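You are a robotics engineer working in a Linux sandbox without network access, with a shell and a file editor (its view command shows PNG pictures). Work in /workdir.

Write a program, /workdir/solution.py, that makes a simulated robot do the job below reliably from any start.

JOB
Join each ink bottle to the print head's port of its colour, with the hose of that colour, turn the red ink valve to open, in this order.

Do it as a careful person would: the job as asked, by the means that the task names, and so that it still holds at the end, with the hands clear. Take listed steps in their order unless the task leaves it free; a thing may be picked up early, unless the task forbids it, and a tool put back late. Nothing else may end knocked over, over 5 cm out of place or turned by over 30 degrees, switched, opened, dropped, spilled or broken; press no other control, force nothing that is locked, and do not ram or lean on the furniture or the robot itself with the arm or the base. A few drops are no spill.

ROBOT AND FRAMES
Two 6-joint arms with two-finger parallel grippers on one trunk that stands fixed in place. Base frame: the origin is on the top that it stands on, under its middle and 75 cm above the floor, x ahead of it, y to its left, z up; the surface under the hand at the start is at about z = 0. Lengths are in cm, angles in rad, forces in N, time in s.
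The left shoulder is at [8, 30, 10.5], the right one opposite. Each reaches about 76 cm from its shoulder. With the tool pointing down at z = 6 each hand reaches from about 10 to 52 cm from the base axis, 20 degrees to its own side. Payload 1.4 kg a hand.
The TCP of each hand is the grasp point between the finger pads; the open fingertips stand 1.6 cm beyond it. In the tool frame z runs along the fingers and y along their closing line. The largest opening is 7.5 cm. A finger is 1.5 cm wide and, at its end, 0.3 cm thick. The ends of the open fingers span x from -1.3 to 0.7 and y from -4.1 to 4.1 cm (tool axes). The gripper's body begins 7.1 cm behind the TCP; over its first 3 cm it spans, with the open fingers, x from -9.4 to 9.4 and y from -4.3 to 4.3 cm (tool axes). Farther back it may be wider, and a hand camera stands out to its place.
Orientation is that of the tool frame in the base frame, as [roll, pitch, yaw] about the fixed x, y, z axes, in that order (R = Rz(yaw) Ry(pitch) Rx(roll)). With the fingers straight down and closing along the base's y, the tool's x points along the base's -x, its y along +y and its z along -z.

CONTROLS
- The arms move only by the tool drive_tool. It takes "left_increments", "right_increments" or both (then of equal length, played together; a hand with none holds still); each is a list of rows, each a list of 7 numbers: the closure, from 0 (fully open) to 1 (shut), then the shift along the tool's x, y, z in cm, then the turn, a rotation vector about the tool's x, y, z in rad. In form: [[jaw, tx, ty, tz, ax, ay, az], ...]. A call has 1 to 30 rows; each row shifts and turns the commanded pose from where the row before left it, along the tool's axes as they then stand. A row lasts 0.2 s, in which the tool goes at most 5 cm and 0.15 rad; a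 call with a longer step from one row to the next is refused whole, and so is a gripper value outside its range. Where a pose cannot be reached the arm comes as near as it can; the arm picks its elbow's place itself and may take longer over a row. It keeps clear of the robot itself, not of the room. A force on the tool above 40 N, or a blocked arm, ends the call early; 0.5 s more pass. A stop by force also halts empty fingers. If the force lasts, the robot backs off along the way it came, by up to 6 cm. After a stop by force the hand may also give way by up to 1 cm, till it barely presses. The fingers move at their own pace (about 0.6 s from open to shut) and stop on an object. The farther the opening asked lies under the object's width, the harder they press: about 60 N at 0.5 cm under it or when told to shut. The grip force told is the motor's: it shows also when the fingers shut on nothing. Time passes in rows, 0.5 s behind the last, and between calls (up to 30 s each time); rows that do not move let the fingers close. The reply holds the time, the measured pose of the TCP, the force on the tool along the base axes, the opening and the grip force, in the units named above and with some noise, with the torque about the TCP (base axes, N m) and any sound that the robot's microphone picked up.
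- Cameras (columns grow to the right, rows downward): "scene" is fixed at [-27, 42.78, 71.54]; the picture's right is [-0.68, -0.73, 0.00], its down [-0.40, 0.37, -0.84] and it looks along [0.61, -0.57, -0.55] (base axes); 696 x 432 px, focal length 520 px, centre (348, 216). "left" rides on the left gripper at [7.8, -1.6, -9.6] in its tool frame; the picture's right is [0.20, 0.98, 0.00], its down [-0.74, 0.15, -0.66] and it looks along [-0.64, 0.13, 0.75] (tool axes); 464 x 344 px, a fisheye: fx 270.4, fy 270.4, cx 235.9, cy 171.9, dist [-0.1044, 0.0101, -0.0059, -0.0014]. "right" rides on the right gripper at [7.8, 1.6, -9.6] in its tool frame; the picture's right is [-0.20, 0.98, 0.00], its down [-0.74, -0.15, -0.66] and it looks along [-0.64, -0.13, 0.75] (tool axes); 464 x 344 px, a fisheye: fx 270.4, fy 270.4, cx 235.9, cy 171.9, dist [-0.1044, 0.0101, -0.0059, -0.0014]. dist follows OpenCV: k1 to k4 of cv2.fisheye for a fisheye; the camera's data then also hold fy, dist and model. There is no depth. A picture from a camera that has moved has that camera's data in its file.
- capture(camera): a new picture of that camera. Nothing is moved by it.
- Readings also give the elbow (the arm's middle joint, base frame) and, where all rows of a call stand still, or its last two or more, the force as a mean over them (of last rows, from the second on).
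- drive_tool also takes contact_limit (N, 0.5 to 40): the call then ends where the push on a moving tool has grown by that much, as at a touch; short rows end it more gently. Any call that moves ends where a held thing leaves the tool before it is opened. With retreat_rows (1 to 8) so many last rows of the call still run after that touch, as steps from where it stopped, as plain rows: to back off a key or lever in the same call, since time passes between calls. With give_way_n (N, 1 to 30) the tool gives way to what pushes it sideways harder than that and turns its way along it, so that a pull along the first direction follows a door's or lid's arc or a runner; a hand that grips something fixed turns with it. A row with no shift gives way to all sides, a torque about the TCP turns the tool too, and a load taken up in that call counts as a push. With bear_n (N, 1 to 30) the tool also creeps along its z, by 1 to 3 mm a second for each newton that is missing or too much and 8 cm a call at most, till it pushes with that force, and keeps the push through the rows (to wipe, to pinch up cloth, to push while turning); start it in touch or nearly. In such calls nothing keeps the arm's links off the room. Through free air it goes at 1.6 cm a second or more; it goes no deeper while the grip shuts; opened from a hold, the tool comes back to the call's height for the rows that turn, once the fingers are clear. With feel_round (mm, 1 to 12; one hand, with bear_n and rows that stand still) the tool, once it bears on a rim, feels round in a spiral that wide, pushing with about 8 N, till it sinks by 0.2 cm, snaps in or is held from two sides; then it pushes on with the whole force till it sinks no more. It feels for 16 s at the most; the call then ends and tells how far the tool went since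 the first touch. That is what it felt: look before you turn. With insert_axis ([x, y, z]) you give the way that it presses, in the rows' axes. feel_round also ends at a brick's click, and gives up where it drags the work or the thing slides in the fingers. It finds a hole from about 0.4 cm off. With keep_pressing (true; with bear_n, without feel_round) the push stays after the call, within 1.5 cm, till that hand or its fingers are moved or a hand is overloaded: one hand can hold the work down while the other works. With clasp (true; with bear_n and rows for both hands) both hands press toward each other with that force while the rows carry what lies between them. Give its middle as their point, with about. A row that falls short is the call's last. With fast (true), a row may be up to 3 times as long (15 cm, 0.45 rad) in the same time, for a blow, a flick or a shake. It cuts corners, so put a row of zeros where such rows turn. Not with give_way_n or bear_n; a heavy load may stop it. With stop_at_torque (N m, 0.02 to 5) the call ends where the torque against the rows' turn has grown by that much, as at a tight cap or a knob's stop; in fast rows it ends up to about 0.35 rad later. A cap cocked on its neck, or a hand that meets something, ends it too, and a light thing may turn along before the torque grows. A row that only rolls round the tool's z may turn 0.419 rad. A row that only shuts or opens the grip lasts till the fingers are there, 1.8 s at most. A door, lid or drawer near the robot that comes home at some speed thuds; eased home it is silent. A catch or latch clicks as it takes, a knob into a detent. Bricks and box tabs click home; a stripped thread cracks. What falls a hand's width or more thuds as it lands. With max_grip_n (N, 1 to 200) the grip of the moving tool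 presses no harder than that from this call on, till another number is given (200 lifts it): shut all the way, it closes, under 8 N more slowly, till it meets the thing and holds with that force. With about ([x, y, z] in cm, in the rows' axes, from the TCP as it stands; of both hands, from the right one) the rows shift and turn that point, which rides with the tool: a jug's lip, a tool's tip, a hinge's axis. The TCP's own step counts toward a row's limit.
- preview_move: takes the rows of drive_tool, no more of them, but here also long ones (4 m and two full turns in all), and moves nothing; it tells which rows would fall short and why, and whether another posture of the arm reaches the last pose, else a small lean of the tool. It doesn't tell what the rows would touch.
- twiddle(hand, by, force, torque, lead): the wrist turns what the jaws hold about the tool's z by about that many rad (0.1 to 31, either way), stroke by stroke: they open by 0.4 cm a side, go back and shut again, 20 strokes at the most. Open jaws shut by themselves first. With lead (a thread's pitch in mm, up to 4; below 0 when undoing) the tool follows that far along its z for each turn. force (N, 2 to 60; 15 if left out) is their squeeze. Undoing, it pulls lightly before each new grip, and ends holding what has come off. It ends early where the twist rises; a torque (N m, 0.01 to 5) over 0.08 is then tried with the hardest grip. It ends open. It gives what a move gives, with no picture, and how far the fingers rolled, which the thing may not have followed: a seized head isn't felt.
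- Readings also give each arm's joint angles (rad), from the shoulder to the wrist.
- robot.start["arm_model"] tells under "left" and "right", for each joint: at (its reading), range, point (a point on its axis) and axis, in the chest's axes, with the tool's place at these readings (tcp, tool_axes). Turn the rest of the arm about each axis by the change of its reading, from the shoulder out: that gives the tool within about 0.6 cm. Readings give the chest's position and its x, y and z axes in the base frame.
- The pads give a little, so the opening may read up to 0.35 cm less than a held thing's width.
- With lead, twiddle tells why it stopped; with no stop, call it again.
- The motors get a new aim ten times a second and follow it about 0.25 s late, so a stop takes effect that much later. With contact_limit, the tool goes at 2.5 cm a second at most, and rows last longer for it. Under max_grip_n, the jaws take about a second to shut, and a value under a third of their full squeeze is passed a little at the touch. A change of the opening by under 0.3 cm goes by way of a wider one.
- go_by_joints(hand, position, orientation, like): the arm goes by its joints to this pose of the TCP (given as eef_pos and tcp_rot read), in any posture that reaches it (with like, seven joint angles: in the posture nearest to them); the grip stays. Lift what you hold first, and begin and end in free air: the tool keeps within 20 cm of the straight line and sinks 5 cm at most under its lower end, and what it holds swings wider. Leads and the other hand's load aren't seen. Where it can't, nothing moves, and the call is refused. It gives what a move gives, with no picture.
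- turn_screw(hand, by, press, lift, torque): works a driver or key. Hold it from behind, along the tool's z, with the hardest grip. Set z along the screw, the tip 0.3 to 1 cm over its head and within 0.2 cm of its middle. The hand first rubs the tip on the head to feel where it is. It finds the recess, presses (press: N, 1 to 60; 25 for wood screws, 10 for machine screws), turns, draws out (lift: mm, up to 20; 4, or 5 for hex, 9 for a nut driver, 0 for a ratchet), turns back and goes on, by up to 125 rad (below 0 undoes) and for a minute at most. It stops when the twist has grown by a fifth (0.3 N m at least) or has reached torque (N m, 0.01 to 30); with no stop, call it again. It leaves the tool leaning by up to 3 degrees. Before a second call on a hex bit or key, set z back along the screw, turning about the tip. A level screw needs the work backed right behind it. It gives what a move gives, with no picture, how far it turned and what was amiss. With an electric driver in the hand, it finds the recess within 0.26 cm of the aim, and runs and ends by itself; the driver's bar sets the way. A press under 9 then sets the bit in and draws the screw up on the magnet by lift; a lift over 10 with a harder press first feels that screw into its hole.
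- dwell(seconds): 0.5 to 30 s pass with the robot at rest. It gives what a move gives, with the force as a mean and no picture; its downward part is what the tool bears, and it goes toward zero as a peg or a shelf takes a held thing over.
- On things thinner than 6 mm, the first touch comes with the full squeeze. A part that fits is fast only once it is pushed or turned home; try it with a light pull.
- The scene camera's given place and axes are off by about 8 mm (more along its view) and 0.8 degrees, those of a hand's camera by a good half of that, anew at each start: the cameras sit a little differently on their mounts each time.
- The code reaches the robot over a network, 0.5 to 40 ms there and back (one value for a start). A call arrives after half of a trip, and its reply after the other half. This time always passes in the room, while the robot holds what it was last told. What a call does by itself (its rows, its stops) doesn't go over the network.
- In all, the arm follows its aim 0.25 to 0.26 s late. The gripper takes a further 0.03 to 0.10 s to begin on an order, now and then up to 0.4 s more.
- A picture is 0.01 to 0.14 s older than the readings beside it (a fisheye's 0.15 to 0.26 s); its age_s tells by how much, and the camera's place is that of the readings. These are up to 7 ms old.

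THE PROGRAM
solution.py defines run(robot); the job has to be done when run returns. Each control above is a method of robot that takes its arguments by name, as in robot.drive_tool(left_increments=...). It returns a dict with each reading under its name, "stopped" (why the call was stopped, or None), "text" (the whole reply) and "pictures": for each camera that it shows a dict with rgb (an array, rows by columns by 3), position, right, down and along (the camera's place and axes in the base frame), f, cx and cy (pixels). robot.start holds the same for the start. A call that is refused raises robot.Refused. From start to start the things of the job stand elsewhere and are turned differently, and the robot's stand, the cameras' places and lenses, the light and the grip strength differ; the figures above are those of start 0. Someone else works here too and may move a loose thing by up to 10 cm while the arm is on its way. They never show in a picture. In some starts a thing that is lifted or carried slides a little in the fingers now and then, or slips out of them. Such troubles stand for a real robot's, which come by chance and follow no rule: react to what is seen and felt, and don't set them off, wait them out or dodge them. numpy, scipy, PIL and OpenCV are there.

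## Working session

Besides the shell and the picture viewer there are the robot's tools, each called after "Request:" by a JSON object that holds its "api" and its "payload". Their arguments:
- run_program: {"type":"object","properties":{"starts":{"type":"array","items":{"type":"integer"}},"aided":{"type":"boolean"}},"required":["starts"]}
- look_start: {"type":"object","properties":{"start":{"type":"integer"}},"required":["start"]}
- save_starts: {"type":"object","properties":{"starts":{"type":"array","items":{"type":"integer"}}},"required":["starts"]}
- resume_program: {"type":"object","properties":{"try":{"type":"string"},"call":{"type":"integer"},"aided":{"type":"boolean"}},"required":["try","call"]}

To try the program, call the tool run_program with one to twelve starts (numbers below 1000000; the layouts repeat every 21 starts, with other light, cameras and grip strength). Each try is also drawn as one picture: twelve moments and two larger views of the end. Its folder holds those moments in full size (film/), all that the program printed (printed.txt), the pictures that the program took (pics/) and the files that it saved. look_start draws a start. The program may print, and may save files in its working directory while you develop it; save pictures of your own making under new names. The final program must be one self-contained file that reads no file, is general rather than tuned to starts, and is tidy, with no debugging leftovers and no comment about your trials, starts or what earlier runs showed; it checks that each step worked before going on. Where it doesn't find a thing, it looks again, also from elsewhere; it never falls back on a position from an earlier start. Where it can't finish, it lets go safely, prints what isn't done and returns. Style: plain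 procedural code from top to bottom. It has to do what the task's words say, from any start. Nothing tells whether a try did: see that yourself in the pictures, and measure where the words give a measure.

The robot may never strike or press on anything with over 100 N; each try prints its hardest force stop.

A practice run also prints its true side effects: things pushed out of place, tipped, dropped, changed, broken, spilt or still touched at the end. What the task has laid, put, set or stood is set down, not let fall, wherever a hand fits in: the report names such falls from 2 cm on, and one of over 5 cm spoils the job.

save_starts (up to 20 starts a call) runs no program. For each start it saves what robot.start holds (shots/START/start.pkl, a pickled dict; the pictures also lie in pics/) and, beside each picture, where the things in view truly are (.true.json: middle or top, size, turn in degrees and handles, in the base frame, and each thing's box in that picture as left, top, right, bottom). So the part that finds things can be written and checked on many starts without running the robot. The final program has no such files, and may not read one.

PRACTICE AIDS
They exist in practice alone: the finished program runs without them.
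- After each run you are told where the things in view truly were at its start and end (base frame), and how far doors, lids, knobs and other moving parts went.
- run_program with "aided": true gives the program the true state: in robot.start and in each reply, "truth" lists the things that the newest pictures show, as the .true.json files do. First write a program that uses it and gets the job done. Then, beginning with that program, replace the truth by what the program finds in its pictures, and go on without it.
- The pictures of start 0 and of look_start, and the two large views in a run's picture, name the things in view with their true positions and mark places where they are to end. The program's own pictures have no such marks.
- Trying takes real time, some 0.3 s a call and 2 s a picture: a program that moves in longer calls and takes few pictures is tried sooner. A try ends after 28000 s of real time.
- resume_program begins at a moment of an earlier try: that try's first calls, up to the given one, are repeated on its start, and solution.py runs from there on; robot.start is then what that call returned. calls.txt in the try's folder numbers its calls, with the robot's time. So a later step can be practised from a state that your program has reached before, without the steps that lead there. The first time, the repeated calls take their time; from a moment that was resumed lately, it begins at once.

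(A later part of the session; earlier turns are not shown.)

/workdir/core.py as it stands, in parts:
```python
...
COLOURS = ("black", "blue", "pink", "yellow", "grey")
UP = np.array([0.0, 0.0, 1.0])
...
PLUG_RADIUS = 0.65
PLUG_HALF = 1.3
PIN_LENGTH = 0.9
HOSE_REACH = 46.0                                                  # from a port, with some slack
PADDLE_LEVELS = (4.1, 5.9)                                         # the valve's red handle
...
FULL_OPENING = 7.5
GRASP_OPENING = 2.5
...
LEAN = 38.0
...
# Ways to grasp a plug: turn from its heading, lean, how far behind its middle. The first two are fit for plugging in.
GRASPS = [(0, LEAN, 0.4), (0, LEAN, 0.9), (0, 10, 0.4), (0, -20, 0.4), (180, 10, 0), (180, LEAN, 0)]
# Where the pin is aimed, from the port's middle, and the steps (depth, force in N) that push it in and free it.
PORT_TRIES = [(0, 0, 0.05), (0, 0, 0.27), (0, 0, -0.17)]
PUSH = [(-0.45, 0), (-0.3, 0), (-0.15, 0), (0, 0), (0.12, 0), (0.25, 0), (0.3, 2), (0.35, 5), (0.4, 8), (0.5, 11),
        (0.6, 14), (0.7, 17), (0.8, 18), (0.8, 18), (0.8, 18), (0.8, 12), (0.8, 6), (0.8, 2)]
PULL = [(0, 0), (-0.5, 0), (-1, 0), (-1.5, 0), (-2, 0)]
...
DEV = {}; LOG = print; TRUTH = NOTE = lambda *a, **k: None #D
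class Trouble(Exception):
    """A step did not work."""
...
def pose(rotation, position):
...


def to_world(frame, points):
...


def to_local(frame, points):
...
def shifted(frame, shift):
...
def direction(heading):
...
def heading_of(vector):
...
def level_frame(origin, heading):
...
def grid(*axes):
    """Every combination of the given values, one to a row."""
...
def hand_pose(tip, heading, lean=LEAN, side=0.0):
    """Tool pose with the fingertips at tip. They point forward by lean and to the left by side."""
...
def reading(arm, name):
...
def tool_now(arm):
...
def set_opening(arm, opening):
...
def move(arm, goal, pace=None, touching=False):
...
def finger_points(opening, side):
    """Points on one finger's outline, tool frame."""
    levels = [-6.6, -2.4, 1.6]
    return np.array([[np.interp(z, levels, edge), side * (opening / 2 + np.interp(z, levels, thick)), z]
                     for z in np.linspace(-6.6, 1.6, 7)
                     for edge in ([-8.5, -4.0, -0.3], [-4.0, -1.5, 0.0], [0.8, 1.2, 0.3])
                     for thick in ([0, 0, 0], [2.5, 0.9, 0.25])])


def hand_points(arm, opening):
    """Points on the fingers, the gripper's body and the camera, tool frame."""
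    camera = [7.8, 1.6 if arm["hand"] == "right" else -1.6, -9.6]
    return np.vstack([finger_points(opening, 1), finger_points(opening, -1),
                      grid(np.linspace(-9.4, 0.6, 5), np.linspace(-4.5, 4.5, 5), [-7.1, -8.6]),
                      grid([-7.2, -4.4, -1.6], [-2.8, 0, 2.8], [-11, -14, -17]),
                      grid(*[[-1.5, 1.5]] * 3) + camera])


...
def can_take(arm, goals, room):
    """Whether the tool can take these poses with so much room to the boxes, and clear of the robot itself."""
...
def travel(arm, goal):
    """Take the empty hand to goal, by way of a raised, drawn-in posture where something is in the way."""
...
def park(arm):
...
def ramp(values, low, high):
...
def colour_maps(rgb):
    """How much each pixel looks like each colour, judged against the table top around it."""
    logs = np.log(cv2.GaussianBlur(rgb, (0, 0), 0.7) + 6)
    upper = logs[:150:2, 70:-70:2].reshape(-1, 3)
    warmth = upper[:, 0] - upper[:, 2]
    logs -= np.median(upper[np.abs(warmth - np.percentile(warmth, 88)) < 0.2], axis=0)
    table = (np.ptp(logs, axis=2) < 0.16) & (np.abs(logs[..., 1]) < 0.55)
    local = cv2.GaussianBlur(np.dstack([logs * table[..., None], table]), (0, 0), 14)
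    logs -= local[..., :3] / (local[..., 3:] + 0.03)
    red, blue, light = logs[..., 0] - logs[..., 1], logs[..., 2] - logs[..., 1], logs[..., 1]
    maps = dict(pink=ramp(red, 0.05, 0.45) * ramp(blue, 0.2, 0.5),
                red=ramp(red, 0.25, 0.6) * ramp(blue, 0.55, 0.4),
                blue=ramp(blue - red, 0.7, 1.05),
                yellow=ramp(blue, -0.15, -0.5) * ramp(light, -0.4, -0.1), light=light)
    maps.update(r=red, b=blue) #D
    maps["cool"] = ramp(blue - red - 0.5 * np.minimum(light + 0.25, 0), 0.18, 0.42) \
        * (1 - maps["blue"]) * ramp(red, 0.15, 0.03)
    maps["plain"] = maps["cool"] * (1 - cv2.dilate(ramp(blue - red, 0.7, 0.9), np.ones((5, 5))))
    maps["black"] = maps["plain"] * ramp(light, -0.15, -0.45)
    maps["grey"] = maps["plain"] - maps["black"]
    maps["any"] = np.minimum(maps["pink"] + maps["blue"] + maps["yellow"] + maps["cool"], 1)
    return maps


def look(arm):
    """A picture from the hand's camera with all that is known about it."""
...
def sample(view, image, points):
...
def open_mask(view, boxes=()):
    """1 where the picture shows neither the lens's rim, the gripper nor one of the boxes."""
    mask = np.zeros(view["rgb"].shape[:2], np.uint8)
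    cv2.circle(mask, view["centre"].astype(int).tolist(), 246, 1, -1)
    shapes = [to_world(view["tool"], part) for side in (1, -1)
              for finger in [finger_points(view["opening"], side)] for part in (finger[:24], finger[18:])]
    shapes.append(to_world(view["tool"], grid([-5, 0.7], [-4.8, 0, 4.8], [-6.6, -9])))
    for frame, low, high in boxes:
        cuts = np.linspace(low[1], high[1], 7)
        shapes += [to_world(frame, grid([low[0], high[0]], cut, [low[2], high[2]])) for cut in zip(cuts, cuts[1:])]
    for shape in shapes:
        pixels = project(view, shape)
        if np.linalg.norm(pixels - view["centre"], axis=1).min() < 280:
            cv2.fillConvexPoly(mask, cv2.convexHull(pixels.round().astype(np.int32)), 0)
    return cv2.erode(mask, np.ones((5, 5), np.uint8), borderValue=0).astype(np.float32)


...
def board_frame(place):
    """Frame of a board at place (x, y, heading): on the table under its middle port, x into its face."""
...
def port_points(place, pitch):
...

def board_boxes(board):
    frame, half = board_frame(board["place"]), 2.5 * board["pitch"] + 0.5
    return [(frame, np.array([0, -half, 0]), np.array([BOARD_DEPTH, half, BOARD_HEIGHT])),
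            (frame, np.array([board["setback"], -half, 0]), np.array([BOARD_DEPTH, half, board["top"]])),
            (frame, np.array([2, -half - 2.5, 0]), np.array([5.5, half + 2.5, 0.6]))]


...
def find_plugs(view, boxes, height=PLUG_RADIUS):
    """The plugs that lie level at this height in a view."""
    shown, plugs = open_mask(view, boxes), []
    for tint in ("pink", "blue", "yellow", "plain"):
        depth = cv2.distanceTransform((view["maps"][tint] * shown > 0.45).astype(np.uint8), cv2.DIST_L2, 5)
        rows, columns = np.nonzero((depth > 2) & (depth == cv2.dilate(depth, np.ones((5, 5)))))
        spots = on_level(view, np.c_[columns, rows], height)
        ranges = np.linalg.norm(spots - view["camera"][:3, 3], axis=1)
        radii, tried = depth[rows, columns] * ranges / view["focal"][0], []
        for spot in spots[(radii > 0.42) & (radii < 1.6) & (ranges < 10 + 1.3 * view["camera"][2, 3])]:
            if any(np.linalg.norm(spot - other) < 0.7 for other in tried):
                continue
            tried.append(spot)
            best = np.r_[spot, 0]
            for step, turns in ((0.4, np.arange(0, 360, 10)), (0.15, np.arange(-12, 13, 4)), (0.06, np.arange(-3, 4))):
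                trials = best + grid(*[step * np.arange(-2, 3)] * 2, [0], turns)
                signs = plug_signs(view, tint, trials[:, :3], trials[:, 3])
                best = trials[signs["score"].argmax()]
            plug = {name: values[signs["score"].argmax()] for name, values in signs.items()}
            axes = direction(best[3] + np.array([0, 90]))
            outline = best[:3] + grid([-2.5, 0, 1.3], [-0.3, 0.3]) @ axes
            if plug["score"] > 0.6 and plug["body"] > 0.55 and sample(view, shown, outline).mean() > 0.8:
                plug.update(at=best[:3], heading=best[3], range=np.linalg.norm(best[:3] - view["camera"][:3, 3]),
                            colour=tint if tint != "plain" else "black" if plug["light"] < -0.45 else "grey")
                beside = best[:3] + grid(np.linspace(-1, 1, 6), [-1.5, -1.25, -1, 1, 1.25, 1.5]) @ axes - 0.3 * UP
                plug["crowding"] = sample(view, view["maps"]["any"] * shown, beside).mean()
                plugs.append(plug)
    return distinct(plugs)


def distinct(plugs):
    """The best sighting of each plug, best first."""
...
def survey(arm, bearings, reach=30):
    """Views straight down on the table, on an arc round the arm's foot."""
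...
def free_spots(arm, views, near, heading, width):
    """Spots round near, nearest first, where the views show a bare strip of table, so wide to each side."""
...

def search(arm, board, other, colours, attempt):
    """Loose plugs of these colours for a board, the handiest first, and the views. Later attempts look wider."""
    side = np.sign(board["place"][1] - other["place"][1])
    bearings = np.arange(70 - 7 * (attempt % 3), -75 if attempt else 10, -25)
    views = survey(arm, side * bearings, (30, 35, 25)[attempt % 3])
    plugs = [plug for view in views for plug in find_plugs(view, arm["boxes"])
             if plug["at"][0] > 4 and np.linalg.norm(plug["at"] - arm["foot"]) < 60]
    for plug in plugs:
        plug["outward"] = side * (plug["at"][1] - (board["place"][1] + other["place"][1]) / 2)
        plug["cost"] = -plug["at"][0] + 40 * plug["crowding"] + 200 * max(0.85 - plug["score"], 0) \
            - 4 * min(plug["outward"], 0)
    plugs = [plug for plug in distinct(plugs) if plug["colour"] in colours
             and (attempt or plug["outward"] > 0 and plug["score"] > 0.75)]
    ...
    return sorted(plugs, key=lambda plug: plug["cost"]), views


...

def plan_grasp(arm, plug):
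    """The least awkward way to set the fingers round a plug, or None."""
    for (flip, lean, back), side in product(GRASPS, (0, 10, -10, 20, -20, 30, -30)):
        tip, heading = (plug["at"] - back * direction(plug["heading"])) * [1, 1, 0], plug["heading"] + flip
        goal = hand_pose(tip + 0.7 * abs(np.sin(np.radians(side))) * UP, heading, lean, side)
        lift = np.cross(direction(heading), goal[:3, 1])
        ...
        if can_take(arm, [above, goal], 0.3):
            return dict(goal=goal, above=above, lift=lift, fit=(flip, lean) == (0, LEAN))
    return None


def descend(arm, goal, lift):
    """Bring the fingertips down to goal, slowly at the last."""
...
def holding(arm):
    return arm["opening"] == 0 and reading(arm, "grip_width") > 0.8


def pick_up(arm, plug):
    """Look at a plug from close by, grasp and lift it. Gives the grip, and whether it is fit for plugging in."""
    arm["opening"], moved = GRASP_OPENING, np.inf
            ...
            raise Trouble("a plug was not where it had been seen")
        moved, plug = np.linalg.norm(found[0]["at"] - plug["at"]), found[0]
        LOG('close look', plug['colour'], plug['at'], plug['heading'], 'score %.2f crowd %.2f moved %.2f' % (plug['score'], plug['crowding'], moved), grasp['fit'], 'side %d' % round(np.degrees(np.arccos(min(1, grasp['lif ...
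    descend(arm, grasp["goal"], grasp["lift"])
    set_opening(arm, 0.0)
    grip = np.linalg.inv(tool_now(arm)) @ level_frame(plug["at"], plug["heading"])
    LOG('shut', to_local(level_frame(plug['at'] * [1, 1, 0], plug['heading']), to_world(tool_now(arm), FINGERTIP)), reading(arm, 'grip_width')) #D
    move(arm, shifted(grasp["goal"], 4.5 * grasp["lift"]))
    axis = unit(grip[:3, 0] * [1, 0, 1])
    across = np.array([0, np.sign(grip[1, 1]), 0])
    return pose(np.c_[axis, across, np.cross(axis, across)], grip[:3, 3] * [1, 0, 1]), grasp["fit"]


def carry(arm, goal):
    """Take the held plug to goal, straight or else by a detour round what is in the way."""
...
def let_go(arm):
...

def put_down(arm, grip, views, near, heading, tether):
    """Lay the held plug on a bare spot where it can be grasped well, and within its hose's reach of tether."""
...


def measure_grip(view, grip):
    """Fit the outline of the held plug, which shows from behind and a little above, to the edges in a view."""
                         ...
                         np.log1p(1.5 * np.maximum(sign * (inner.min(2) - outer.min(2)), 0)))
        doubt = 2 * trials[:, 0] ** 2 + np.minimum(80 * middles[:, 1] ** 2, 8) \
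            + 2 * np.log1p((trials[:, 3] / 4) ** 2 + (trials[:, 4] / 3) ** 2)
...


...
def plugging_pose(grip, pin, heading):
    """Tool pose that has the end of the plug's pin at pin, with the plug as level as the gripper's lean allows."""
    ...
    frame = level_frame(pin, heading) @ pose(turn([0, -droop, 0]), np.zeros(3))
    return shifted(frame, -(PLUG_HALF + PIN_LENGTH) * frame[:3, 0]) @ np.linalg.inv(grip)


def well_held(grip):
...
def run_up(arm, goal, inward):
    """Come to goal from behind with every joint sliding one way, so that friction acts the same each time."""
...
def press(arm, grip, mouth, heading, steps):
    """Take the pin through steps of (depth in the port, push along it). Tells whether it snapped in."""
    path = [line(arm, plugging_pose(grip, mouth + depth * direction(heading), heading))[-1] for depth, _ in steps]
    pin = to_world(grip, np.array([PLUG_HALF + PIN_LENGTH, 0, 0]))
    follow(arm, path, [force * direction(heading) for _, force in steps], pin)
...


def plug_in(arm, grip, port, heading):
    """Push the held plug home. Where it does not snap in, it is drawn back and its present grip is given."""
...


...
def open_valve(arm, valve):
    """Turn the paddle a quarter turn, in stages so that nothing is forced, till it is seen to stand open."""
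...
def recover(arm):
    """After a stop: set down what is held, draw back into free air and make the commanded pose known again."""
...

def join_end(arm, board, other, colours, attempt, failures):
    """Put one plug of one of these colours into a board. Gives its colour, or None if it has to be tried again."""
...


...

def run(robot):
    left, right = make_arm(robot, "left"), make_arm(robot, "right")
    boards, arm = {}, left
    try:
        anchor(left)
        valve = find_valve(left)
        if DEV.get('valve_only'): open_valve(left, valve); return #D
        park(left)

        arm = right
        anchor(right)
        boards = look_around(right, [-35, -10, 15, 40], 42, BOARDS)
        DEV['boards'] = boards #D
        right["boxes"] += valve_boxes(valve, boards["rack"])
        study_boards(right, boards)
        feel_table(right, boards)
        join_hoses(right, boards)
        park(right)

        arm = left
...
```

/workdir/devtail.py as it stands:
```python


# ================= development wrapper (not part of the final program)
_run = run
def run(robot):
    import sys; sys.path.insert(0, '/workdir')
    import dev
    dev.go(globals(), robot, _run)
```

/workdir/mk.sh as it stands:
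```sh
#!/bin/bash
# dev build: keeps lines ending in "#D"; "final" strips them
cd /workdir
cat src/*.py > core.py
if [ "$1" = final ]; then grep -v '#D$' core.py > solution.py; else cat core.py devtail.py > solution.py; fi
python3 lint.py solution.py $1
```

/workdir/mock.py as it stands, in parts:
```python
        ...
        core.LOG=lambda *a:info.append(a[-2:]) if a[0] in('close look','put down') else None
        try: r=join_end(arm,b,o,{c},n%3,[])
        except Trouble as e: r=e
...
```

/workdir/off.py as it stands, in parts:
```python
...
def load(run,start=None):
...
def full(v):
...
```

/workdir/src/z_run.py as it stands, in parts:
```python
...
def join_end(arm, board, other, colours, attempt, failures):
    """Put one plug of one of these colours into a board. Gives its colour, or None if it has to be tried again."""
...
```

```bash
cd /workdir && cp -r src src_021 && python3 - <<'E'
import re
def sub(f,a,b):
    s=open(f).read();assert s.count(a)==1,(f,a,s.count(a));open(f,'w').write(s.replace(a,b))
A='src/a_base.py';B='src/b_calib.py';C='src/c_plugs.py';D='src/d_hand.py'
sub(A,'yellow=ramp(blue, -0.15, -0.5) * ramp(light, -0.4, -0.1), light=light)','yellow=ramp(blue - 0.5 * np.maximum(light - 0.15, 0), -0.15, -0.5) * ramp(light, -0.4, -0.1),\n                light=light)')
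sub(A,'''HOSE_REACH = 46.0                                                  # from a port, with some slack''','''HOSE_REACH = 48.0                                                  # from a port, with some slack''')
sub(A,'''GRASPS = [(0, LEAN, 0.4), (0, LEAN, 0.9), (0, 10, 0.4), (0, -20, 0.4), (180, 10, 0), (180, LEAN, 0)]''',
'''GRASPS = [(0, LEAN, 0.4), (0, LEAN, 0.9), (0, 10, -0.3), (0, -20, 0.4), (180, 10, 0), (180, LEAN, 0), (0, 20, 3.5),
          (0, LEAN, 4.2)]''')
sub(A,'''PUSH = [(-0.45, 0), (-0.3, 0), (-0.15, 0), (0, 0), (0.12, 0), (0.25, 0), (0.3, 2), (0.35, 5), (0.4, 8), (0.5, 11),
        (0.6, 14), (0.7, 17), (0.8, 18), (0.8, 18), (0.8, 18), (0.8, 12), (0.8, 6), (0.8, 2)]''',
'''ENTER = [(-0.45, 0), (-0.3, 0), (-0.15, 0), (0, 0), (0.12, 0), (0.25, 0), (0.38, 0)]
PUSH = [(0.43, 2), (0.48, 5), (0.53, 8), (0.6, 11), (0.7, 14), (0.8, 17), (0.9, 18), (0.9, 18), (0.9, 18), (0.9, 12),
        (0.9, 6), (0.9, 2)]''')
sub(A,'''                      grid(*[[-1.5, 1.5]] * 3) + camera])''','''                      grid(*[[-1.5, 0, 1.5]] * 3) + camera])''')
sub(A,'''                     for edge in ([-8.5, -4.0, -0.3], [-4.0, -1.5, 0.0], [0.8, 1.2, 0.3])''','''                     for edge in np.linspace([-8.5, -4.0, -0.3], [0.8, 1.2, 0.3], 5)''')
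sub(A,'(finger[:24], finger[18:])','(finger[:40], finger[30:])')
sub(B,'''def board_boxes(board):''','''def port_frame(board, colour):
    return level_frame(port_points(board["place"], board["pitch"])[board["colours"].index(colour)], board["place"][2])


def plug_boxes(board):
    """The plugs that are in a board, each with the start of its hose."""
    return [(port_frame(board, colour), np.array([-6, -0.8, -0.8]), np.array([0, 0.8, 0.8]))
            for colour in board["joined"]]


def board_boxes(board):''')
sub(C,'''        depth = cv2.distanceTransform((view["maps"][tint] * shown > 0.45).astype(np.uint8), cv2.DIST_L2, 5)
''','''        blobs = cv2.morphologyEx(view["maps"][tint] * shown, cv2.MORPH_CLOSE, np.ones((3, 3))) > 0.45
        depth = cv2.distanceTransform(blobs.astype(np.uint8), cv2.DIST_L2, 5)
''')
s=open(C).read();s=s[:s.index('def search(')]+'''def search(arm, board, attempt):
    """The loose plugs that a board still lacks, each with a cost, and the views. Later attempts look wider."""
    bearings = np.arange(70 - 7 * (attempt % 3), -75 if attempt else 10, -25)
    views = survey(arm, board["side"] * bearings, (30, 35, 25)[attempt % 3])
    plugs = [plug for view in views for plug in find_plugs(view, arm["boxes"])
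             if plug["at"][0] > 4 and np.linalg.norm(plug["at"] - arm["foot"]) < 60]
    for plug in plugs:
        plug["astray"] = max(-15 - board["side"] * (plug["at"][1] - board["place"][1]), 0)
        plug["cost"] = -plug["at"][0] + 40 * plug["crowding"] + 200 * max(0.85 - plug["score"], 0) + 4 * plug["astray"]
    plugs = [plug for plug in distinct(plugs) if plug["colour"] not in board["joined"]
             and (attempt or plug["score"] > 0.75) and (attempt > 5 or plug["astray"] <= 3 * attempt)]
    LOG('seen', [(p['colour'], p['at'][:2].round().tolist(), int(p['heading']), round(float(p['score']), 2), round(float(p['crowding']), 2)) for p in sorted(plugs, key=lambda plug: plug["cost"])]) #D
    return plugs, views


def collar_shift(view, port):
    """How far the white collar of the plug in a port shows from where it does when home; nan if there is none."""
    white = np.log(cv2.GaussianBlur(view["rgb"], (0, 0), 0.6).min(2) + 6)
    trials = grid(np.arange(-1.3, 0.7, 0.03), np.arange(-0.9, 0.9, 0.03), [0])
    collar, *around = [sample(view, white, to_world(port, trials[:, None] + grid(along, across, [0.1]))).mean(1)
                       for along, across in ((np.linspace(-3.4, -2.4, 6), [-0.2, 0, 0.2]),
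                                             ([-3.8, -4], [-0.1, 0.1]), ([-2, -1.8], [-0.2, 0.2]),
                                             ([-3.5, -3.2, -2.9], [-0.6]), ([-3.5, -3.2, -2.9], [0.6]))]
    contrasts = np.maximum(collar - around, 0)
    best = np.sqrt(contrasts).mean(0).argmax()
    return trials[best, :2] if contrasts[:, best].min() > 0.1 and contrasts[:, best].mean() > 0.35 else [np.nan] * 2


def look_over(arm, board):
    """See which ports of a board have a plug. Gives how far each of these plugs is from home."""
    arm["opening"], shifts = FULL_OPENING, []
    for left in (4, -4):
        travel(arm, hand_pose(to_world(board_frame(board["place"]), np.array([-5, left, 12.5])), board["place"][2], 18))
        view = look(arm)
        shift = np.ma.masked_invalid([collar_shift(view, port_frame(board, colour)) for colour in COLOURS])
        shifts.append(shift - np.ma.median(shift, axis=0).clip([-0.15, -0.2], [0.5, 0.2]))
        LOG('collars', board['name'], shift.filled(np.nan).ravel()) #D
    gaps = np.hypot(*(np.ma.mean(shifts, axis=0).filled(np.nan) * [1, 0.6]).T)
    gaps = {colour: gap for colour, gap in zip(COLOURS, gaps) if np.isfinite(gap)}
    LOG('check', board['name'], {c: round(float(g), 2) for c, g in gaps.items()}) #D
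    board["joined"] = set(gaps)
    return gaps

'''
open(C,'w').write(s)
sub(D,'''def plan_grasp(arm, plug):
    """The least awkward way to set the fingers round a plug, or None."""
    for (flip, lean, back), side in product(GRASPS, (0, 10, -10, 20, -20, 30, -30)):''','''def plan_grasp(arm, plug):
    """The least awkward way to set the fingers round a plug, or None. After each failure other ways come first."""
    first = 2 * plug["failures"] % len(GRASPS)
    for (flip, lean, back), side in product(GRASPS[first:] + GRASPS[:first], (0, 10, -10, 20, -20, 30, -30)):''')
sub(D,'''fit=(flip, lean) == (0, LEAN))''','''fit=(flip, lean, back) in GRASPS[:2], on_hose=back > 2.4)''')
sub(D,'''reading(arm, "grip_width") > 0.8''','''reading(arm, "grip_width") > 0.2


def holding_body(arm):
    return abs(reading(arm, "grip_width") + 0.15 - 2 * PLUG_RADIUS) < 0.25''')
sub(D,'''        moved, plug = np.linalg.norm(found[0]["at"] - plug["at"]), found[0]''','''        moved, plug = np.linalg.norm(found[0]["at"] - plug["at"]), {**plug, **found[0]}''')
sub(D,'''    descend(arm, grasp["goal"], grasp["lift"])
    set_opening(arm, 0.0)
''','''    descend(arm, grasp["goal"], grasp["lift"])
    if tool_now(arm)[2, 3] > grasp["goal"][2, 3] + 0.9:
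        raise Trouble("something lay over a plug")
    set_opening(arm, 0.0)
''')
sub(D,'''    move(arm, shifted(grasp["goal"], 4.5 * grasp["lift"]))
''','''    if reading(arm, "grip_width") < (0.2 if grasp["on_hose"] else 0.6):
        set_opening(arm, GRASP_OPENING)
        raise Trouble("the fingers missed a plug")
    move(arm, shifted(grasp["goal"], 4.5 * grasp["lift"]))
''')
sub(D,'''    return pose(np.c_[axis, across, np.cross(axis, across)], grip[:3, 3] * [1, 0, 1]), grasp["fit"]''','''    grip = pose(np.c_[axis, across, np.cross(axis, across)], grip[:3, 3] * [1, 0, 1])
    return grip, grasp["fit"] and holding_body(arm)''')
s=open(D).read();a=s.index('def put_down');b=s.index('def measure_grip')
s=s[:a]+'''def put_down(arm, grip, spots, heading):
    """Lay the held plug on the first of these spots where it can be grasped well."""
    for spot in spots:
        goal = level_frame(spot + PLUG_RADIUS * UP, heading) @ np.linalg.inv(grip)
        if can_take(arm, [goal, hand_pose(spot, heading)], 2):
            LOG('put down', spot, heading) #D
            carry(arm, shifted(goal, 4.5 * UP))
            descend(arm, shifted(goal, 0.2 * UP), UP)
            let_go(arm)
            return
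    raise Trouble("there was no bare spot for a plug")


'''+s[b:]
s=s.replace('doubt = 2 * trials[:, 0] ** 2','doubt = 6 * trials[:, 0] ** 2')
s=s[:s.index('def plug_in')]+'''def plug_in(arm, grip, port):
    """Push the held plug home. Where it does not snap in, it is drawn back and its present grip is given."""
    inward, heading = port[:3, 0], heading_of(port[:3, 0])
    for offset in PORT_TRIES + [None]:
        carry(arm, plugging_pose(grip, to_world(port, np.array([-4.5, 0, 1.6])), heading))
        view = look(arm)
        grip = measure_grip(view, grip)
        TRUTH(arm, grip, view) #D
        if offset is None or not (well_held(grip) and holding_body(arm)):
            return grip
        mouth = to_world(port, np.array(offset))
        goal = plugging_pose(grip, mouth - 0.6 * inward, heading)
        for _ in range(4):
            run_up(arm, goal, inward)
            miss = to_world(tool_now(arm), to_local(goal, mouth)) - mouth
            LOG('run-up', miss) #D
            if np.linalg.norm(np.cross(miss, inward)) < 0.1:
                break
        TRUTH(arm, grip, look(arm)) #D
        if press(arm, grip, mouth, heading, ENTER + PUSH):
            return None
        depth = (to_world(tool_now(arm) @ grip, PIN_END) - mouth) @ inward
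        grip = shifted(grip, np.clip(0.1 - depth, -0.5, 0.5) * grip[:3, 0])
        press(arm, grip, mouth, heading, PULL)


def push_home(arm, port, gap):
    """Grasp a plug that has come a little out of its port and push it in again."""
    heading, arm["opening"] = heading_of(port[:3, 0]), GRASP_OPENING
    plug = shifted(port, -(PLUG_HALF + gap / 2) * port[:3, 0])
    goal = hand_pose(to_world(plug, np.array([-0.5, 0, -0.55])), heading)
    travel(arm, shifted(goal, 3.5 * UP - 2 * port[:3, 0]))
    move(arm, goal)
    set_opening(arm, 0.0)
    if holding_body(arm):
        press(arm, np.linalg.inv(tool_now(arm)) @ plug, port[:3, 3], heading, PUSH)
    let_go(arm)

'''
s=s.replace('pin = to_world(grip, np.array([PLUG_HALF + PIN_LENGTH, 0, 0]))','pin = to_world(grip, PIN_END)').replace('-(PLUG_HALF + PIN_LENGTH) * frame[:3, 0]','-frame[:3, :3] @ PIN_END')
open(D,'w').write(s)
sub(A,'PIN_LENGTH = 0.9\n','PIN_END = np.array([2.2, 0.0, 0.0])                                # from a plug\'s middle\n')
Z='src/z_run.py'
s=open(Z).read();a=s.index('def join_end');b=s.index('def run(')
s=s[:a]+'''def overhangs(board, colour, points):
    """Whether the hose of this colour, once in its port, is in the way of a grasp at points."""
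    depth, outward, _ = (to_local(port_frame(board, colour), points) * [1, board["side"], 1]).T
    return (depth > -15) & (outward < 4) | (depth > -9) & (outward < 17)


def set_aside(arm, grip, plug, others, views, board, far_board):
    """Lay the held plug down clear of the other plugs and of their ports' hoses, within its own hose's reach."""
    near = (plug["at"] + 2 * to_world(board_frame(board["place"]), np.array([-17, 11 * board["side"], 0]))) / 3
    forward_held = grip[1, 1] > 0
    heading = (board["place"][2] if forward_held else heading_of(near - arm["foot"])) + 75 * board["side"]
    spots = free_spots(arm, views, near, heading, 2.8)
    faults = 1 * np.any([overhangs(board, colour, spots + 1.5 * direction(board["place"][2]))
                         for colour in COLOURS if colour != plug["colour"]], axis=0)
    for other in others:
        along, across, _ = to_local(level_frame(other["at"], heading), spots).T
        faults += (along > -4) & (np.abs(across) < 3)
    if plug["colour"] in far_board["joined"]:
        faults += 9 * (np.linalg.norm(spots - port_frame(far_board, plug["colour"])[:3, 3], axis=1) > HOSE_REACH)
    put_down(arm, grip, spots[np.argsort(faults, kind="stable")][:150], heading)


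def handle_plug(arm, board, far_board, attempt, handled):
    """Pick up the handiest loose plug and put it into the board, or else lay it down where it is handier."""
    plugs, views = search(arm, board, attempt)
    for plug in plugs:
        earlier = [old["at"] for old in handled if old["colour"] == plug["colour"]]
        plug["failures"] = sum(np.linalg.norm(plug["at"] - at) < 1.5 for at in earlier)
        plug["too_early"] = len(earlier) < 2 and any(overhangs(board, plug["colour"], other["at"])
                                                     for other in plugs if other["colour"] != plug["colour"])
    plugs.sort(key=lambda plug: plug["cost"] + 15 * plug["failures"] + 9 * plug["too_early"])
    plug = next((plug for plug in plugs if plan_grasp(arm, plug)), None)
    if plug is None:
        raise Trouble("no plug was found within reach")
    handled.append(plug)
    grip, fit = pick_up(arm, plug)
    if fit and not plug["too_early"]:
        grip = plug_in(arm, grip, port_frame(board, plug["colour"]))
    if grip is None:
        board["joined"].add(plug["colour"])
        let_go(arm)
    else:
        set_aside(arm, grip, plug, [other for other in plugs if other is not plug], views, board, far_board)


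def fill_board(arm, board, far_board, fixed_boxes):
    """Put a plug of each colour into a board, as far as that goes."""
    attempt, handled = 0, []
    while len(board["joined"]) < len(COLOURS) and attempt < DEV.get('attempts', 8) and len(handled) < 20:
        try:
            if attempt % 2:
                look_over(arm, board)
            arm["boxes"] = fixed_boxes + plug_boxes(board) + plug_boxes(far_board)
            handle_plug(arm, board, far_board, attempt, handled)
            attempt = 0
        except Trouble as trouble:
            print("Trying again:", trouble)
            recover(arm)
            attempt += 1


def secure_board(arm, board, fixed_boxes):
    """Look over a board's plugs and push in those that stand out. Gives the colours that are not home."""
    arm["boxes"], gaps = fixed_boxes, {}
    for limit in (0.2, 0.3, np.inf):
        try:
            gaps = look_over(arm, board)
            loose = [colour for colour, gap in gaps.items() if gap > limit]
            if not loose:
                break
            for colour in loose:
                push_home(arm, port_frame(board, colour), gaps[colour])
        except Trouble as trouble:
            print("Trying again:", trouble)
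            recover(arm)
    return [colour for colour in COLOURS if gaps.get(colour, np.inf) > 0.4]


def join_hoses(arm, boards):
    """Join the hoses to the print head, then to the rack, and go over both till all ten plugs are seen to be home."""
    head, rack, fixed_boxes = boards["print head"], boards["rack"], arm["boxes"]
    rack["side"] = np.sign(rack["place"][1] - head["place"][1])
    head["side"] = -rack["side"]
    for _ in range(DEV.get('passes', 3)):
        fill_board(arm, head, rack, fixed_boxes)
        fill_board(arm, rack, head, fixed_boxes)
        missing = [f"the {colour} hose is not joined to the {board['name']}" for board in (rack, head)
                   for colour in secure_board(arm, board, fixed_boxes)]
        if not missing:
            return
    raise Trouble(", ".join(missing))


'''+s[b:]
s=s.replace('''    boards, arm = {}, left
''','''    arm, undone = left, ["joining the hoses", "opening the valve"]
''').replace('''        join_hoses(right, boards)
''','''        join_hoses(right, boards)
        undone.pop(0)
''').replace('''        open_valve(left, valve)
        park(left)
    except (Trouble, robot.Refused) as trouble:
        print("Stopped:", trouble)
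        recover(arm)''','''        open_valve(left, valve)
        undone.pop(0)
        park(left)
    except (Trouble, robot.Refused) as trouble:
        print("Stopped:", trouble)
        recover(arm)
    print("Not done: " + " and ".join(undone) if undone else "All five hoses are joined and the valve is open.")
''')
open(Z,'w').write(s)
E
./mk.sh; cat > t.py <<'E'
from off import *
import core
core.travel=lambda *a:None
for s in (2,4,13):
    V,A=load(21,s)
    R=[full(v) for v in V if v['hand']=='right' and v['id']>len(V)-14][-4:]
    it=iter(R);core.look=lambda a:next(it)
    for n in ('rack','print head'): look_over({},R[0]['boards'][n])
V,A=load(21,2);it=iter([full(V[i]) for i in (24,30,31,37)])
for n in ('print head','rack'): look_over({},V[50]['boards'][n])
E
python3 t.py
```

```text
collars rack [0.08 0.03 0.05 0.03 0.05 0.06 0.02 0.06 0.02 0.06]
collars rack [0.11 0.   0.05 0.   0.05 0.03 0.02 0.03 0.02 0.03]
check rack {'black': 0.05, 'blue': 0.02, 'pink': 0.0, 'yellow': 0.03, 'grey': 0.03}
collars print head [0.08 0.06 0.05 0.09 0.02 0.   0.05 0.03 0.08 0.03]
collars print head [ 0.05  0.06 -0.01  0.09  0.11  0.   -0.04  0.03  0.02 -0.03]
check print head {'black': 0.03, 'blue': 0.04, 'pink': 0.03, 'yellow': 0.03, 'grey': 0.02}
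collars rack [ 0.02  0.   -0.04  0.03 -0.04  0.12  0.02  0.06 -0.1   0.18]
collars rack [ 0.11  0.    0.08  0.    0.05  0.06 -0.01  0.03 -0.01  0.09]
check rack {'black': 0.07, 'blue': 0.02, 'pink': 0.03, 'yellow': 0.0, 'grey': 0.08}
collars print head [ 0.08  0.06  0.11  0.06  0.05 -0.03  0.11  0.06  0.08 -0.03]
collars print head [ 0.05  0.   -0.01  0.09  0.02 -0.03  0.05  0.    0.02  0.  ]
check print head {'black': 0.02, 'blue': 0.03, 'pink': 0.04, 'yellow': 0.03, 'grey': 0.03}
collars rack [  nan   nan -0.04 -0.06 -0.19 -0.24 -0.01  0.09 -0.07  0.36]
collars rack [  nan   nan  0.02 -0.09 -0.13 -0.21 -0.01  0.09 -0.04  0.36]
check rack {'blue': 0.06, 'pink': 0.18, 'yellow': 0.06, 'grey': 0.21}
collars print head [ 0.44  0.    0.44  0.06  0.38 -0.03  0.44 -0.06  0.38 -0.12]
collars print head [ 0.02  0.   -0.07  0.15  0.05 -0.06 -0.01 -0.03 -0.01 -0.03]
check print head {'black': 0.02, 'blue': 0.09, 'pink': 0.01, 'yellow': 0.01, 'grey': 0.04}
collars print head [-0.34  0.27   nan   nan   nan   nan -0.16  0.75   nan   nan]
collars print head [  nan   nan -0.97 -0.66 -1.3  -0.78   nan   nan   nan   nan]
check print head {'black': 0.19, 'blue': 0.87, 'pink': 1.2, 'yellow': 0.33}
collars rack [nan nan nan nan nan nan nan nan nan nan]
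collars rack [nan nan nan nan nan nan nan nan nan nan]
check rack {}
```

```bash
cd /workdir && cat > ed.py <<'E'
A='src/a_base.py';B='src/b_calib.py';C='src/c_plugs.py';D='src/d_hand.py';E='src/e_valve.py';Z='src/z_run.py'
def sub(f,a,b):
    s=open(f).read();assert s.count(a)==1,(f,a,s.count(a));open(f,'w').write(s.replace(a,b))
def fn(f,name,new):
    """replace a whole top-level function"""
    import re
    s=open(f).read();m=re.search(r'^def %s\(.*?(?=\n\n\n|\n*\Z)'%name,s,re.S|re.M);open(f,'w').write(s[:m.start()]+new.strip('\n')+s[m.end():])
E
python3 - <<'X'
from ed import *
sub(C,'def collar_shift(view, port):','def collar_shift(view, port, colour):')
sub(C,'''    return trials[best, :2] if contrasts[:, best].min() > 0.1 and contrasts[:, best].mean() > 0.35 else [np.nan] * 2''',
'''    tint = view["maps"]["plain" if colour in ("black", "grey") else colour]
    hose = sample(view, tint, to_world(port, trials[best] + grid([-3.8, -4, -4.2, -4.4], [0], [0]))).mean()
    DEV.setdefault('col', []).append('%.2f/%.2f/%.2f' % (contrasts[:, best].min(), contrasts[:, best].mean(), hose)) #D
    plain_to_see = contrasts[:, best].min() > 0.1 and contrasts[:, best].mean() > 0.35 and hose > 0.5
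    return trials[best, :2] if plain_to_see else [np.nan] * 2''')
sub(C,'collar_shift(view, port_frame(board, colour)) for','collar_shift(view, port_frame(board, colour), colour) for')
sub(C,"shift.filled(np.nan).ravel()) #D","shift.filled(np.nan).ravel(), *DEV.pop('col')) #D")
sub(Z,'''    for _ in range(DEV.get('passes', 3)):
''','''    look_over(arm, rack); look_over(arm, head) #D
    for _ in range(DEV.get('passes', 3)):
''')
X
./mk.sh; python3 t.py | tail -15
python3 - <<'X'
s=open('mock.py').read()
s=s.replace("try: r=join_end(arm,b,o,{c},n%3,[])","b['side']=1 if y>-24 else -1;o['side']=-b['side'];b['joined']=set(COLOURS)-{c} if len(sys.argv)>1 else set();o['joined']={c} if y>-24 else set();arm['boxes']=arm['boxes']+plug_boxes(b)\n        try:\n            handle_plug(arm,b,o,n%3,[]);r=c if c in b['joined'] else None\n            if r: push_home(arm,port_frame(b,c),.3)").replace('import core','import core,sys')
open('mock.py','w').write(s)
X
python3 mock.py 2>&1 | sed 's/array//g;s/np.float64//g' | cut -c1-200
```

```text
collars print head [ 0.08  0.06  0.11  0.06  0.05 -0.03  0.11  0.06  0.08 -0.03] 1.46/1.56/1.00 1.08/1.32/1.00 0.80/0.96/1.00 1.31/1.56/1.00 0.36/0.88/0.97
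collars print head [ 0.05  0.   -0.01  0.09  0.02 -0.03  0.05  0.    0.02  0.  ] 1.42/1.53/0.98 0.95/1.08/1.00 1.06/1.32/1.00 1.27/1.45/1.00 0.35/1.03/1.00
check print head {'black': 0.02, 'blue': 0.03, 'pink': 0.04, 'yellow': 0.03, 'grey': 0.03}
collars rack [  nan   nan -0.04 -0.06 -0.19 -0.24 -0.01  0.09 -0.07  0.36] 0.07/0.32/0.00 0.90/1.02/1.00 0.93/1.17/0.78 1.17/1.29/1.00 0.37/0.81/1.00
collars rack [  nan   nan  0.02 -0.09 -0.13 -0.21 -0.01  0.09 -0.04  0.36] 0.00/0.39/0.00 1.11/1.15/0.98 0.94/1.16/0.97 1.18/1.24/1.00 0.40/0.69/0.91
check rack {'blue': 0.06, 'pink': 0.18, 'yellow': 0.06, 'grey': 0.21}
collars print head [ 0.44  0.    0.44  0.06  0.38 -0.03  0.44 -0.06  0.38 -0.12] 1.42/1.46/1.00 1.20/1.34/1.00 0.85/0.94/1.00 1.28/1.49/1.00 0.41/0.84/1.00
collars print head [ 0.02  0.   -0.07  0.15  0.05 -0.06 -0.01 -0.03 -0.01 -0.03] 1.49/1.56/1.00 0.94/1.08/0.98 1.03/1.25/1.00 1.24/1.37/1.00 0.41/1.00/1.00
check print head {'black': 0.02, 'blue': 0.09, 'pink': 0.01, 'yellow': 0.01, 'grey': 0.04}
collars print head [-0.34  0.27   nan   nan   nan   nan   nan   nan   nan   nan] 0.27/0.45/1.00 0.04/0.45/0.00 0.27/0.33/0.00 0.21/0.43/0.00 0.00/0.46/1.00
collars print head [nan nan nan nan nan nan nan nan nan nan] 0.00/0.17/1.00 0.54/0.81/0.00 0.28/0.56/0.00 0.03/0.12/0.00 0.00/0.45/1.00
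check print head {'black': 0.19}
collars rack [nan nan nan nan nan nan nan nan nan nan] 0.00/0.44/0.97 0.02/0.48/0.00 0.03/0.48/0.00 0.01/0.34/0.00 0.00/0.28/0.00
collars rack [nan nan nan nan nan nan nan nan nan nan] 0.00/0.50/0.93 0.02/0.44/0.00 0.00/0.20/0.00 0.10/0.21/0.00 0.00/0.24/0.12
check rack {}
4 [(1.722237699338681)]
43.4 -41.8 -76 black [(True, 'side 20')] clear 0.3 37.0; 43.4 -41.8 -76 None [(([ 33.13, -50.93,   0.  ]), (-75.0))] clear 0.3 49.0
46 -56.9 -81 None [(False, 'side 20'), (([ 34.  , -51.97,   0.  ]), (-75.0))] clear 1.1 34.0; 
13.8 -41.8 -86 pink [(True, 'side 0')] clear 0.5 44.0; 13.8 -41.8 -86 None [(([ 23.27, -46.93,   0.  ]), (-75.0))] clear 0.5 56.0
12 -43 -90 yellow [(True, 'side 0')] clear 0.5 37.0; 12 -43 -90 None [(([ 22.67, -47.33,   0.  ]), (-75.0))] clear 0.5 49.0
10 -48 -95 grey [(True, 'side 0')] clear 0.7 47.0; 10 -48 -95 None [(([ 22., -49.,   0.]), (-75.0))] clear 0.5 59.0
13 -47.8 -95 black [(True, 'side 0')] clear 0.9 44.0; 13 -47.8 -95 None [(([ 23.  , -48.93,   0.  ]), (-75.0))] clear 0.5 56.0
43 -45 -67 blue [(True, 'side 10')] clear 0.6 36.0; 43 -45 -67 None [(([ 33., -48.,   0.]), (-75.0))] clear 0.6 48.0
21.2 -37.5 -95 pink [(True, 'side 0')] clear 0.9 46.0; 21.2 -37.5 -95 None [(([ 25.73, -45.5 ,   0.  ]), (-75.0))] clear 0.5 58.0
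22 -45 -126 yellow [(True, 'side 0')] clear 0.9 45.0; 22 -45 -126 None [(([ 26., -48.,   0.]), (-75.0))] clear 0.5 57.0
17.2 -40.2 -87 grey [(True, 'side 0')] clear 0.9 37.0; 17.2 -40.2 -87 None [(([ 24.4, -46.4,   0. ]), (-75.0))] clear 0.5 49.0
27.6 -60 -81 black [(True, 'side 0')] clear 0.9 47.0; 27.6 -60 -81 None [(([ 27.87, -53.  ,   0.  ]), (-75.0))] clear 0.5 59.0
8 12 93 blue [(True, 'side 30')] clear 0.5 43.0; 8 12 93 None [(([26.33, -2.33,  0.  ]), (75.0))] clear 0.5 55.0
10.8 13.4 93 pink [(True, 'side 0')] clear 0.9 38.0; 10.8 13.4 93 None [(([22.27,  6.13,  0.  ]), (75.0))] clear 0.5 50.0
42.5 0 90 yellow [(True, 'side 20')] clear 0.9 46.0; 42.5 0 90 None [(([27.83,  1.67,  0.  ]), (75.0))] clear 0.6 58.0
41.5 4.5 85 grey [(True, 'side 10')] clear 0.7 44.0; 41.5 4.5 85 None [(([32.5 ,  5.17,  0.  ]), (75.0))] clear 0.6 56.0
37.7 6.6 94 black [(True, 'side 0')] clear 0.5 39.0; 37.7 6.6 94 None [(([31.23,  3.87,  0.  ]), (75.0))] clear 0.5 52.0
38 17 80 blue [(True, 'side 10')] clear 0.7 45.0; 38 17 80 None [(([28.33, -1.67,  0.  ]), (75.0))] clear 0.6 57.0
23.8 -1.2 160 None [(False, 'side 0'), (([26.6 ,  1.27,  0.  ]), (75.0))] clear 6.6 34.0; 
36.7 -4 58 yellow [(True, 'side 0')] clear 0.9 37.0; 36.7 -4 58 None [(([27.9 ,  0.33,  0.  ]), (75.0))] clear 0.5 49.0
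33 16 87 grey [(True, 'side 0')] clear 0.9 46.0; 33 16 87 None [(([29.67,  7.  ,  0.  ]), (75.0))] clear 0.5 58.0
38 -8 0 black [(True, 'side 0')] clear 0.9 40.0; 38 -8 0 None [(([31.33,  1.  ,  0.  ]), (75.0))] clear 0.5 52.0
43 -8 0 None [(False, 'side 0'), (([28., -2.,  0.]), (75.0))] clear 2.4 25.0; 
38 -38 0 pink [(True, 'side 0')] clear 0.9 43.0; 38 -38 0 None [(([ 28.33, -45.67,   0.  ]), (-75.0))] clear 0.5 55.0
43 -38 0 yellow [(True, 'side 0')] clear 0.3 41.0; 43 -38 0 None [(([ 33.  , -50.67,   0.  ]), (-75.0))] clear 0.3 53.0
30 -30 150 None [(False, 'side 0'), (([ 27.67, -43.  ,   0.  ]), (-104.82463367891717))] clear 4.3 26.0; 
25 -10 -150 None [(False, 'side 0'), (([27.  , -1.67,  0.  ]), (128.44197786736046))] clear 2.6 32.0; 
23.45843267440796
```

```bash
cd /workdir && python3 mock.py seated 2>&1 | sed 's/array//g;s/np.float64//g' | cut -c1-110 | grep "^4\|^3[678]"; echo "dict(attempts=5,passes=2)" > opts.txt; ./mk.sh
```

```text
4 [(1.722237699338681)]
43.4 -41.8 -76 no plug was found within reach [] clear 8.3 9.0; 43.4 -41.8 -76 no plug was found within reach 
46 -56.9 -81 None [(False, 'side 20'), (([ 34.  , -51.97,   0.  ]), (-75.0))] clear 1.1 34.0; 
43 -45 -67 None [(False, 'side 30'), (([ 33., -48.,   0.]), (-75.0))] clear 0.4 23.0; 
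42.5 0 90 no plug was found within reach [] clear 2.6 16.0; 42.5 0 90 no plug was found within reach [] clear 
41.5 4.5 85 None [(False, 'side 20'), (([32.5 ,  5.17,  0.  ]), (75.0))] clear 0.2 29.0; 
37.7 6.6 94 black [(True, 'side 0')] clear 0.3 39.0; 37.7 6.6 94 None [(([31.23,  3.87,  0.  ]), (75.0))] clea
38 17 80 blue [(True, 'side 10')] clear 0.7 45.0; 38 17 80 None [(([28.33, -1.67,  0.  ]), (75.0))] clear 0.6 
36.7 -4 58 yellow [(True, 'side 0')] clear 0.4 37.0; 36.7 -4 58 None [(([27.9 ,  0.33,  0.  ]), (75.0))] clear
38 -8 0 black [(True, 'side 10')] clear 0.1 41.0; 38 -8 0 None [(([31.33,  1.  ,  0.  ]), (75.0))] clear 0.1 5
43 -8 0 no plug was found within reach [] clear 6.1 9.0; 43 -8 0 no plug was found within reach [] clear 6.1 9
38 -38 0 pink [(True, 'side 10')] clear 0.1 45.0; 38 -38 0 None [(([ 28.33, -45.67,   0.  ]), (-75.0))] clear 
43 -38 0 no plug was found within reach [] clear 5.2 14.0; 43 -38 0 no plug was found within reach [] clear 5.
```

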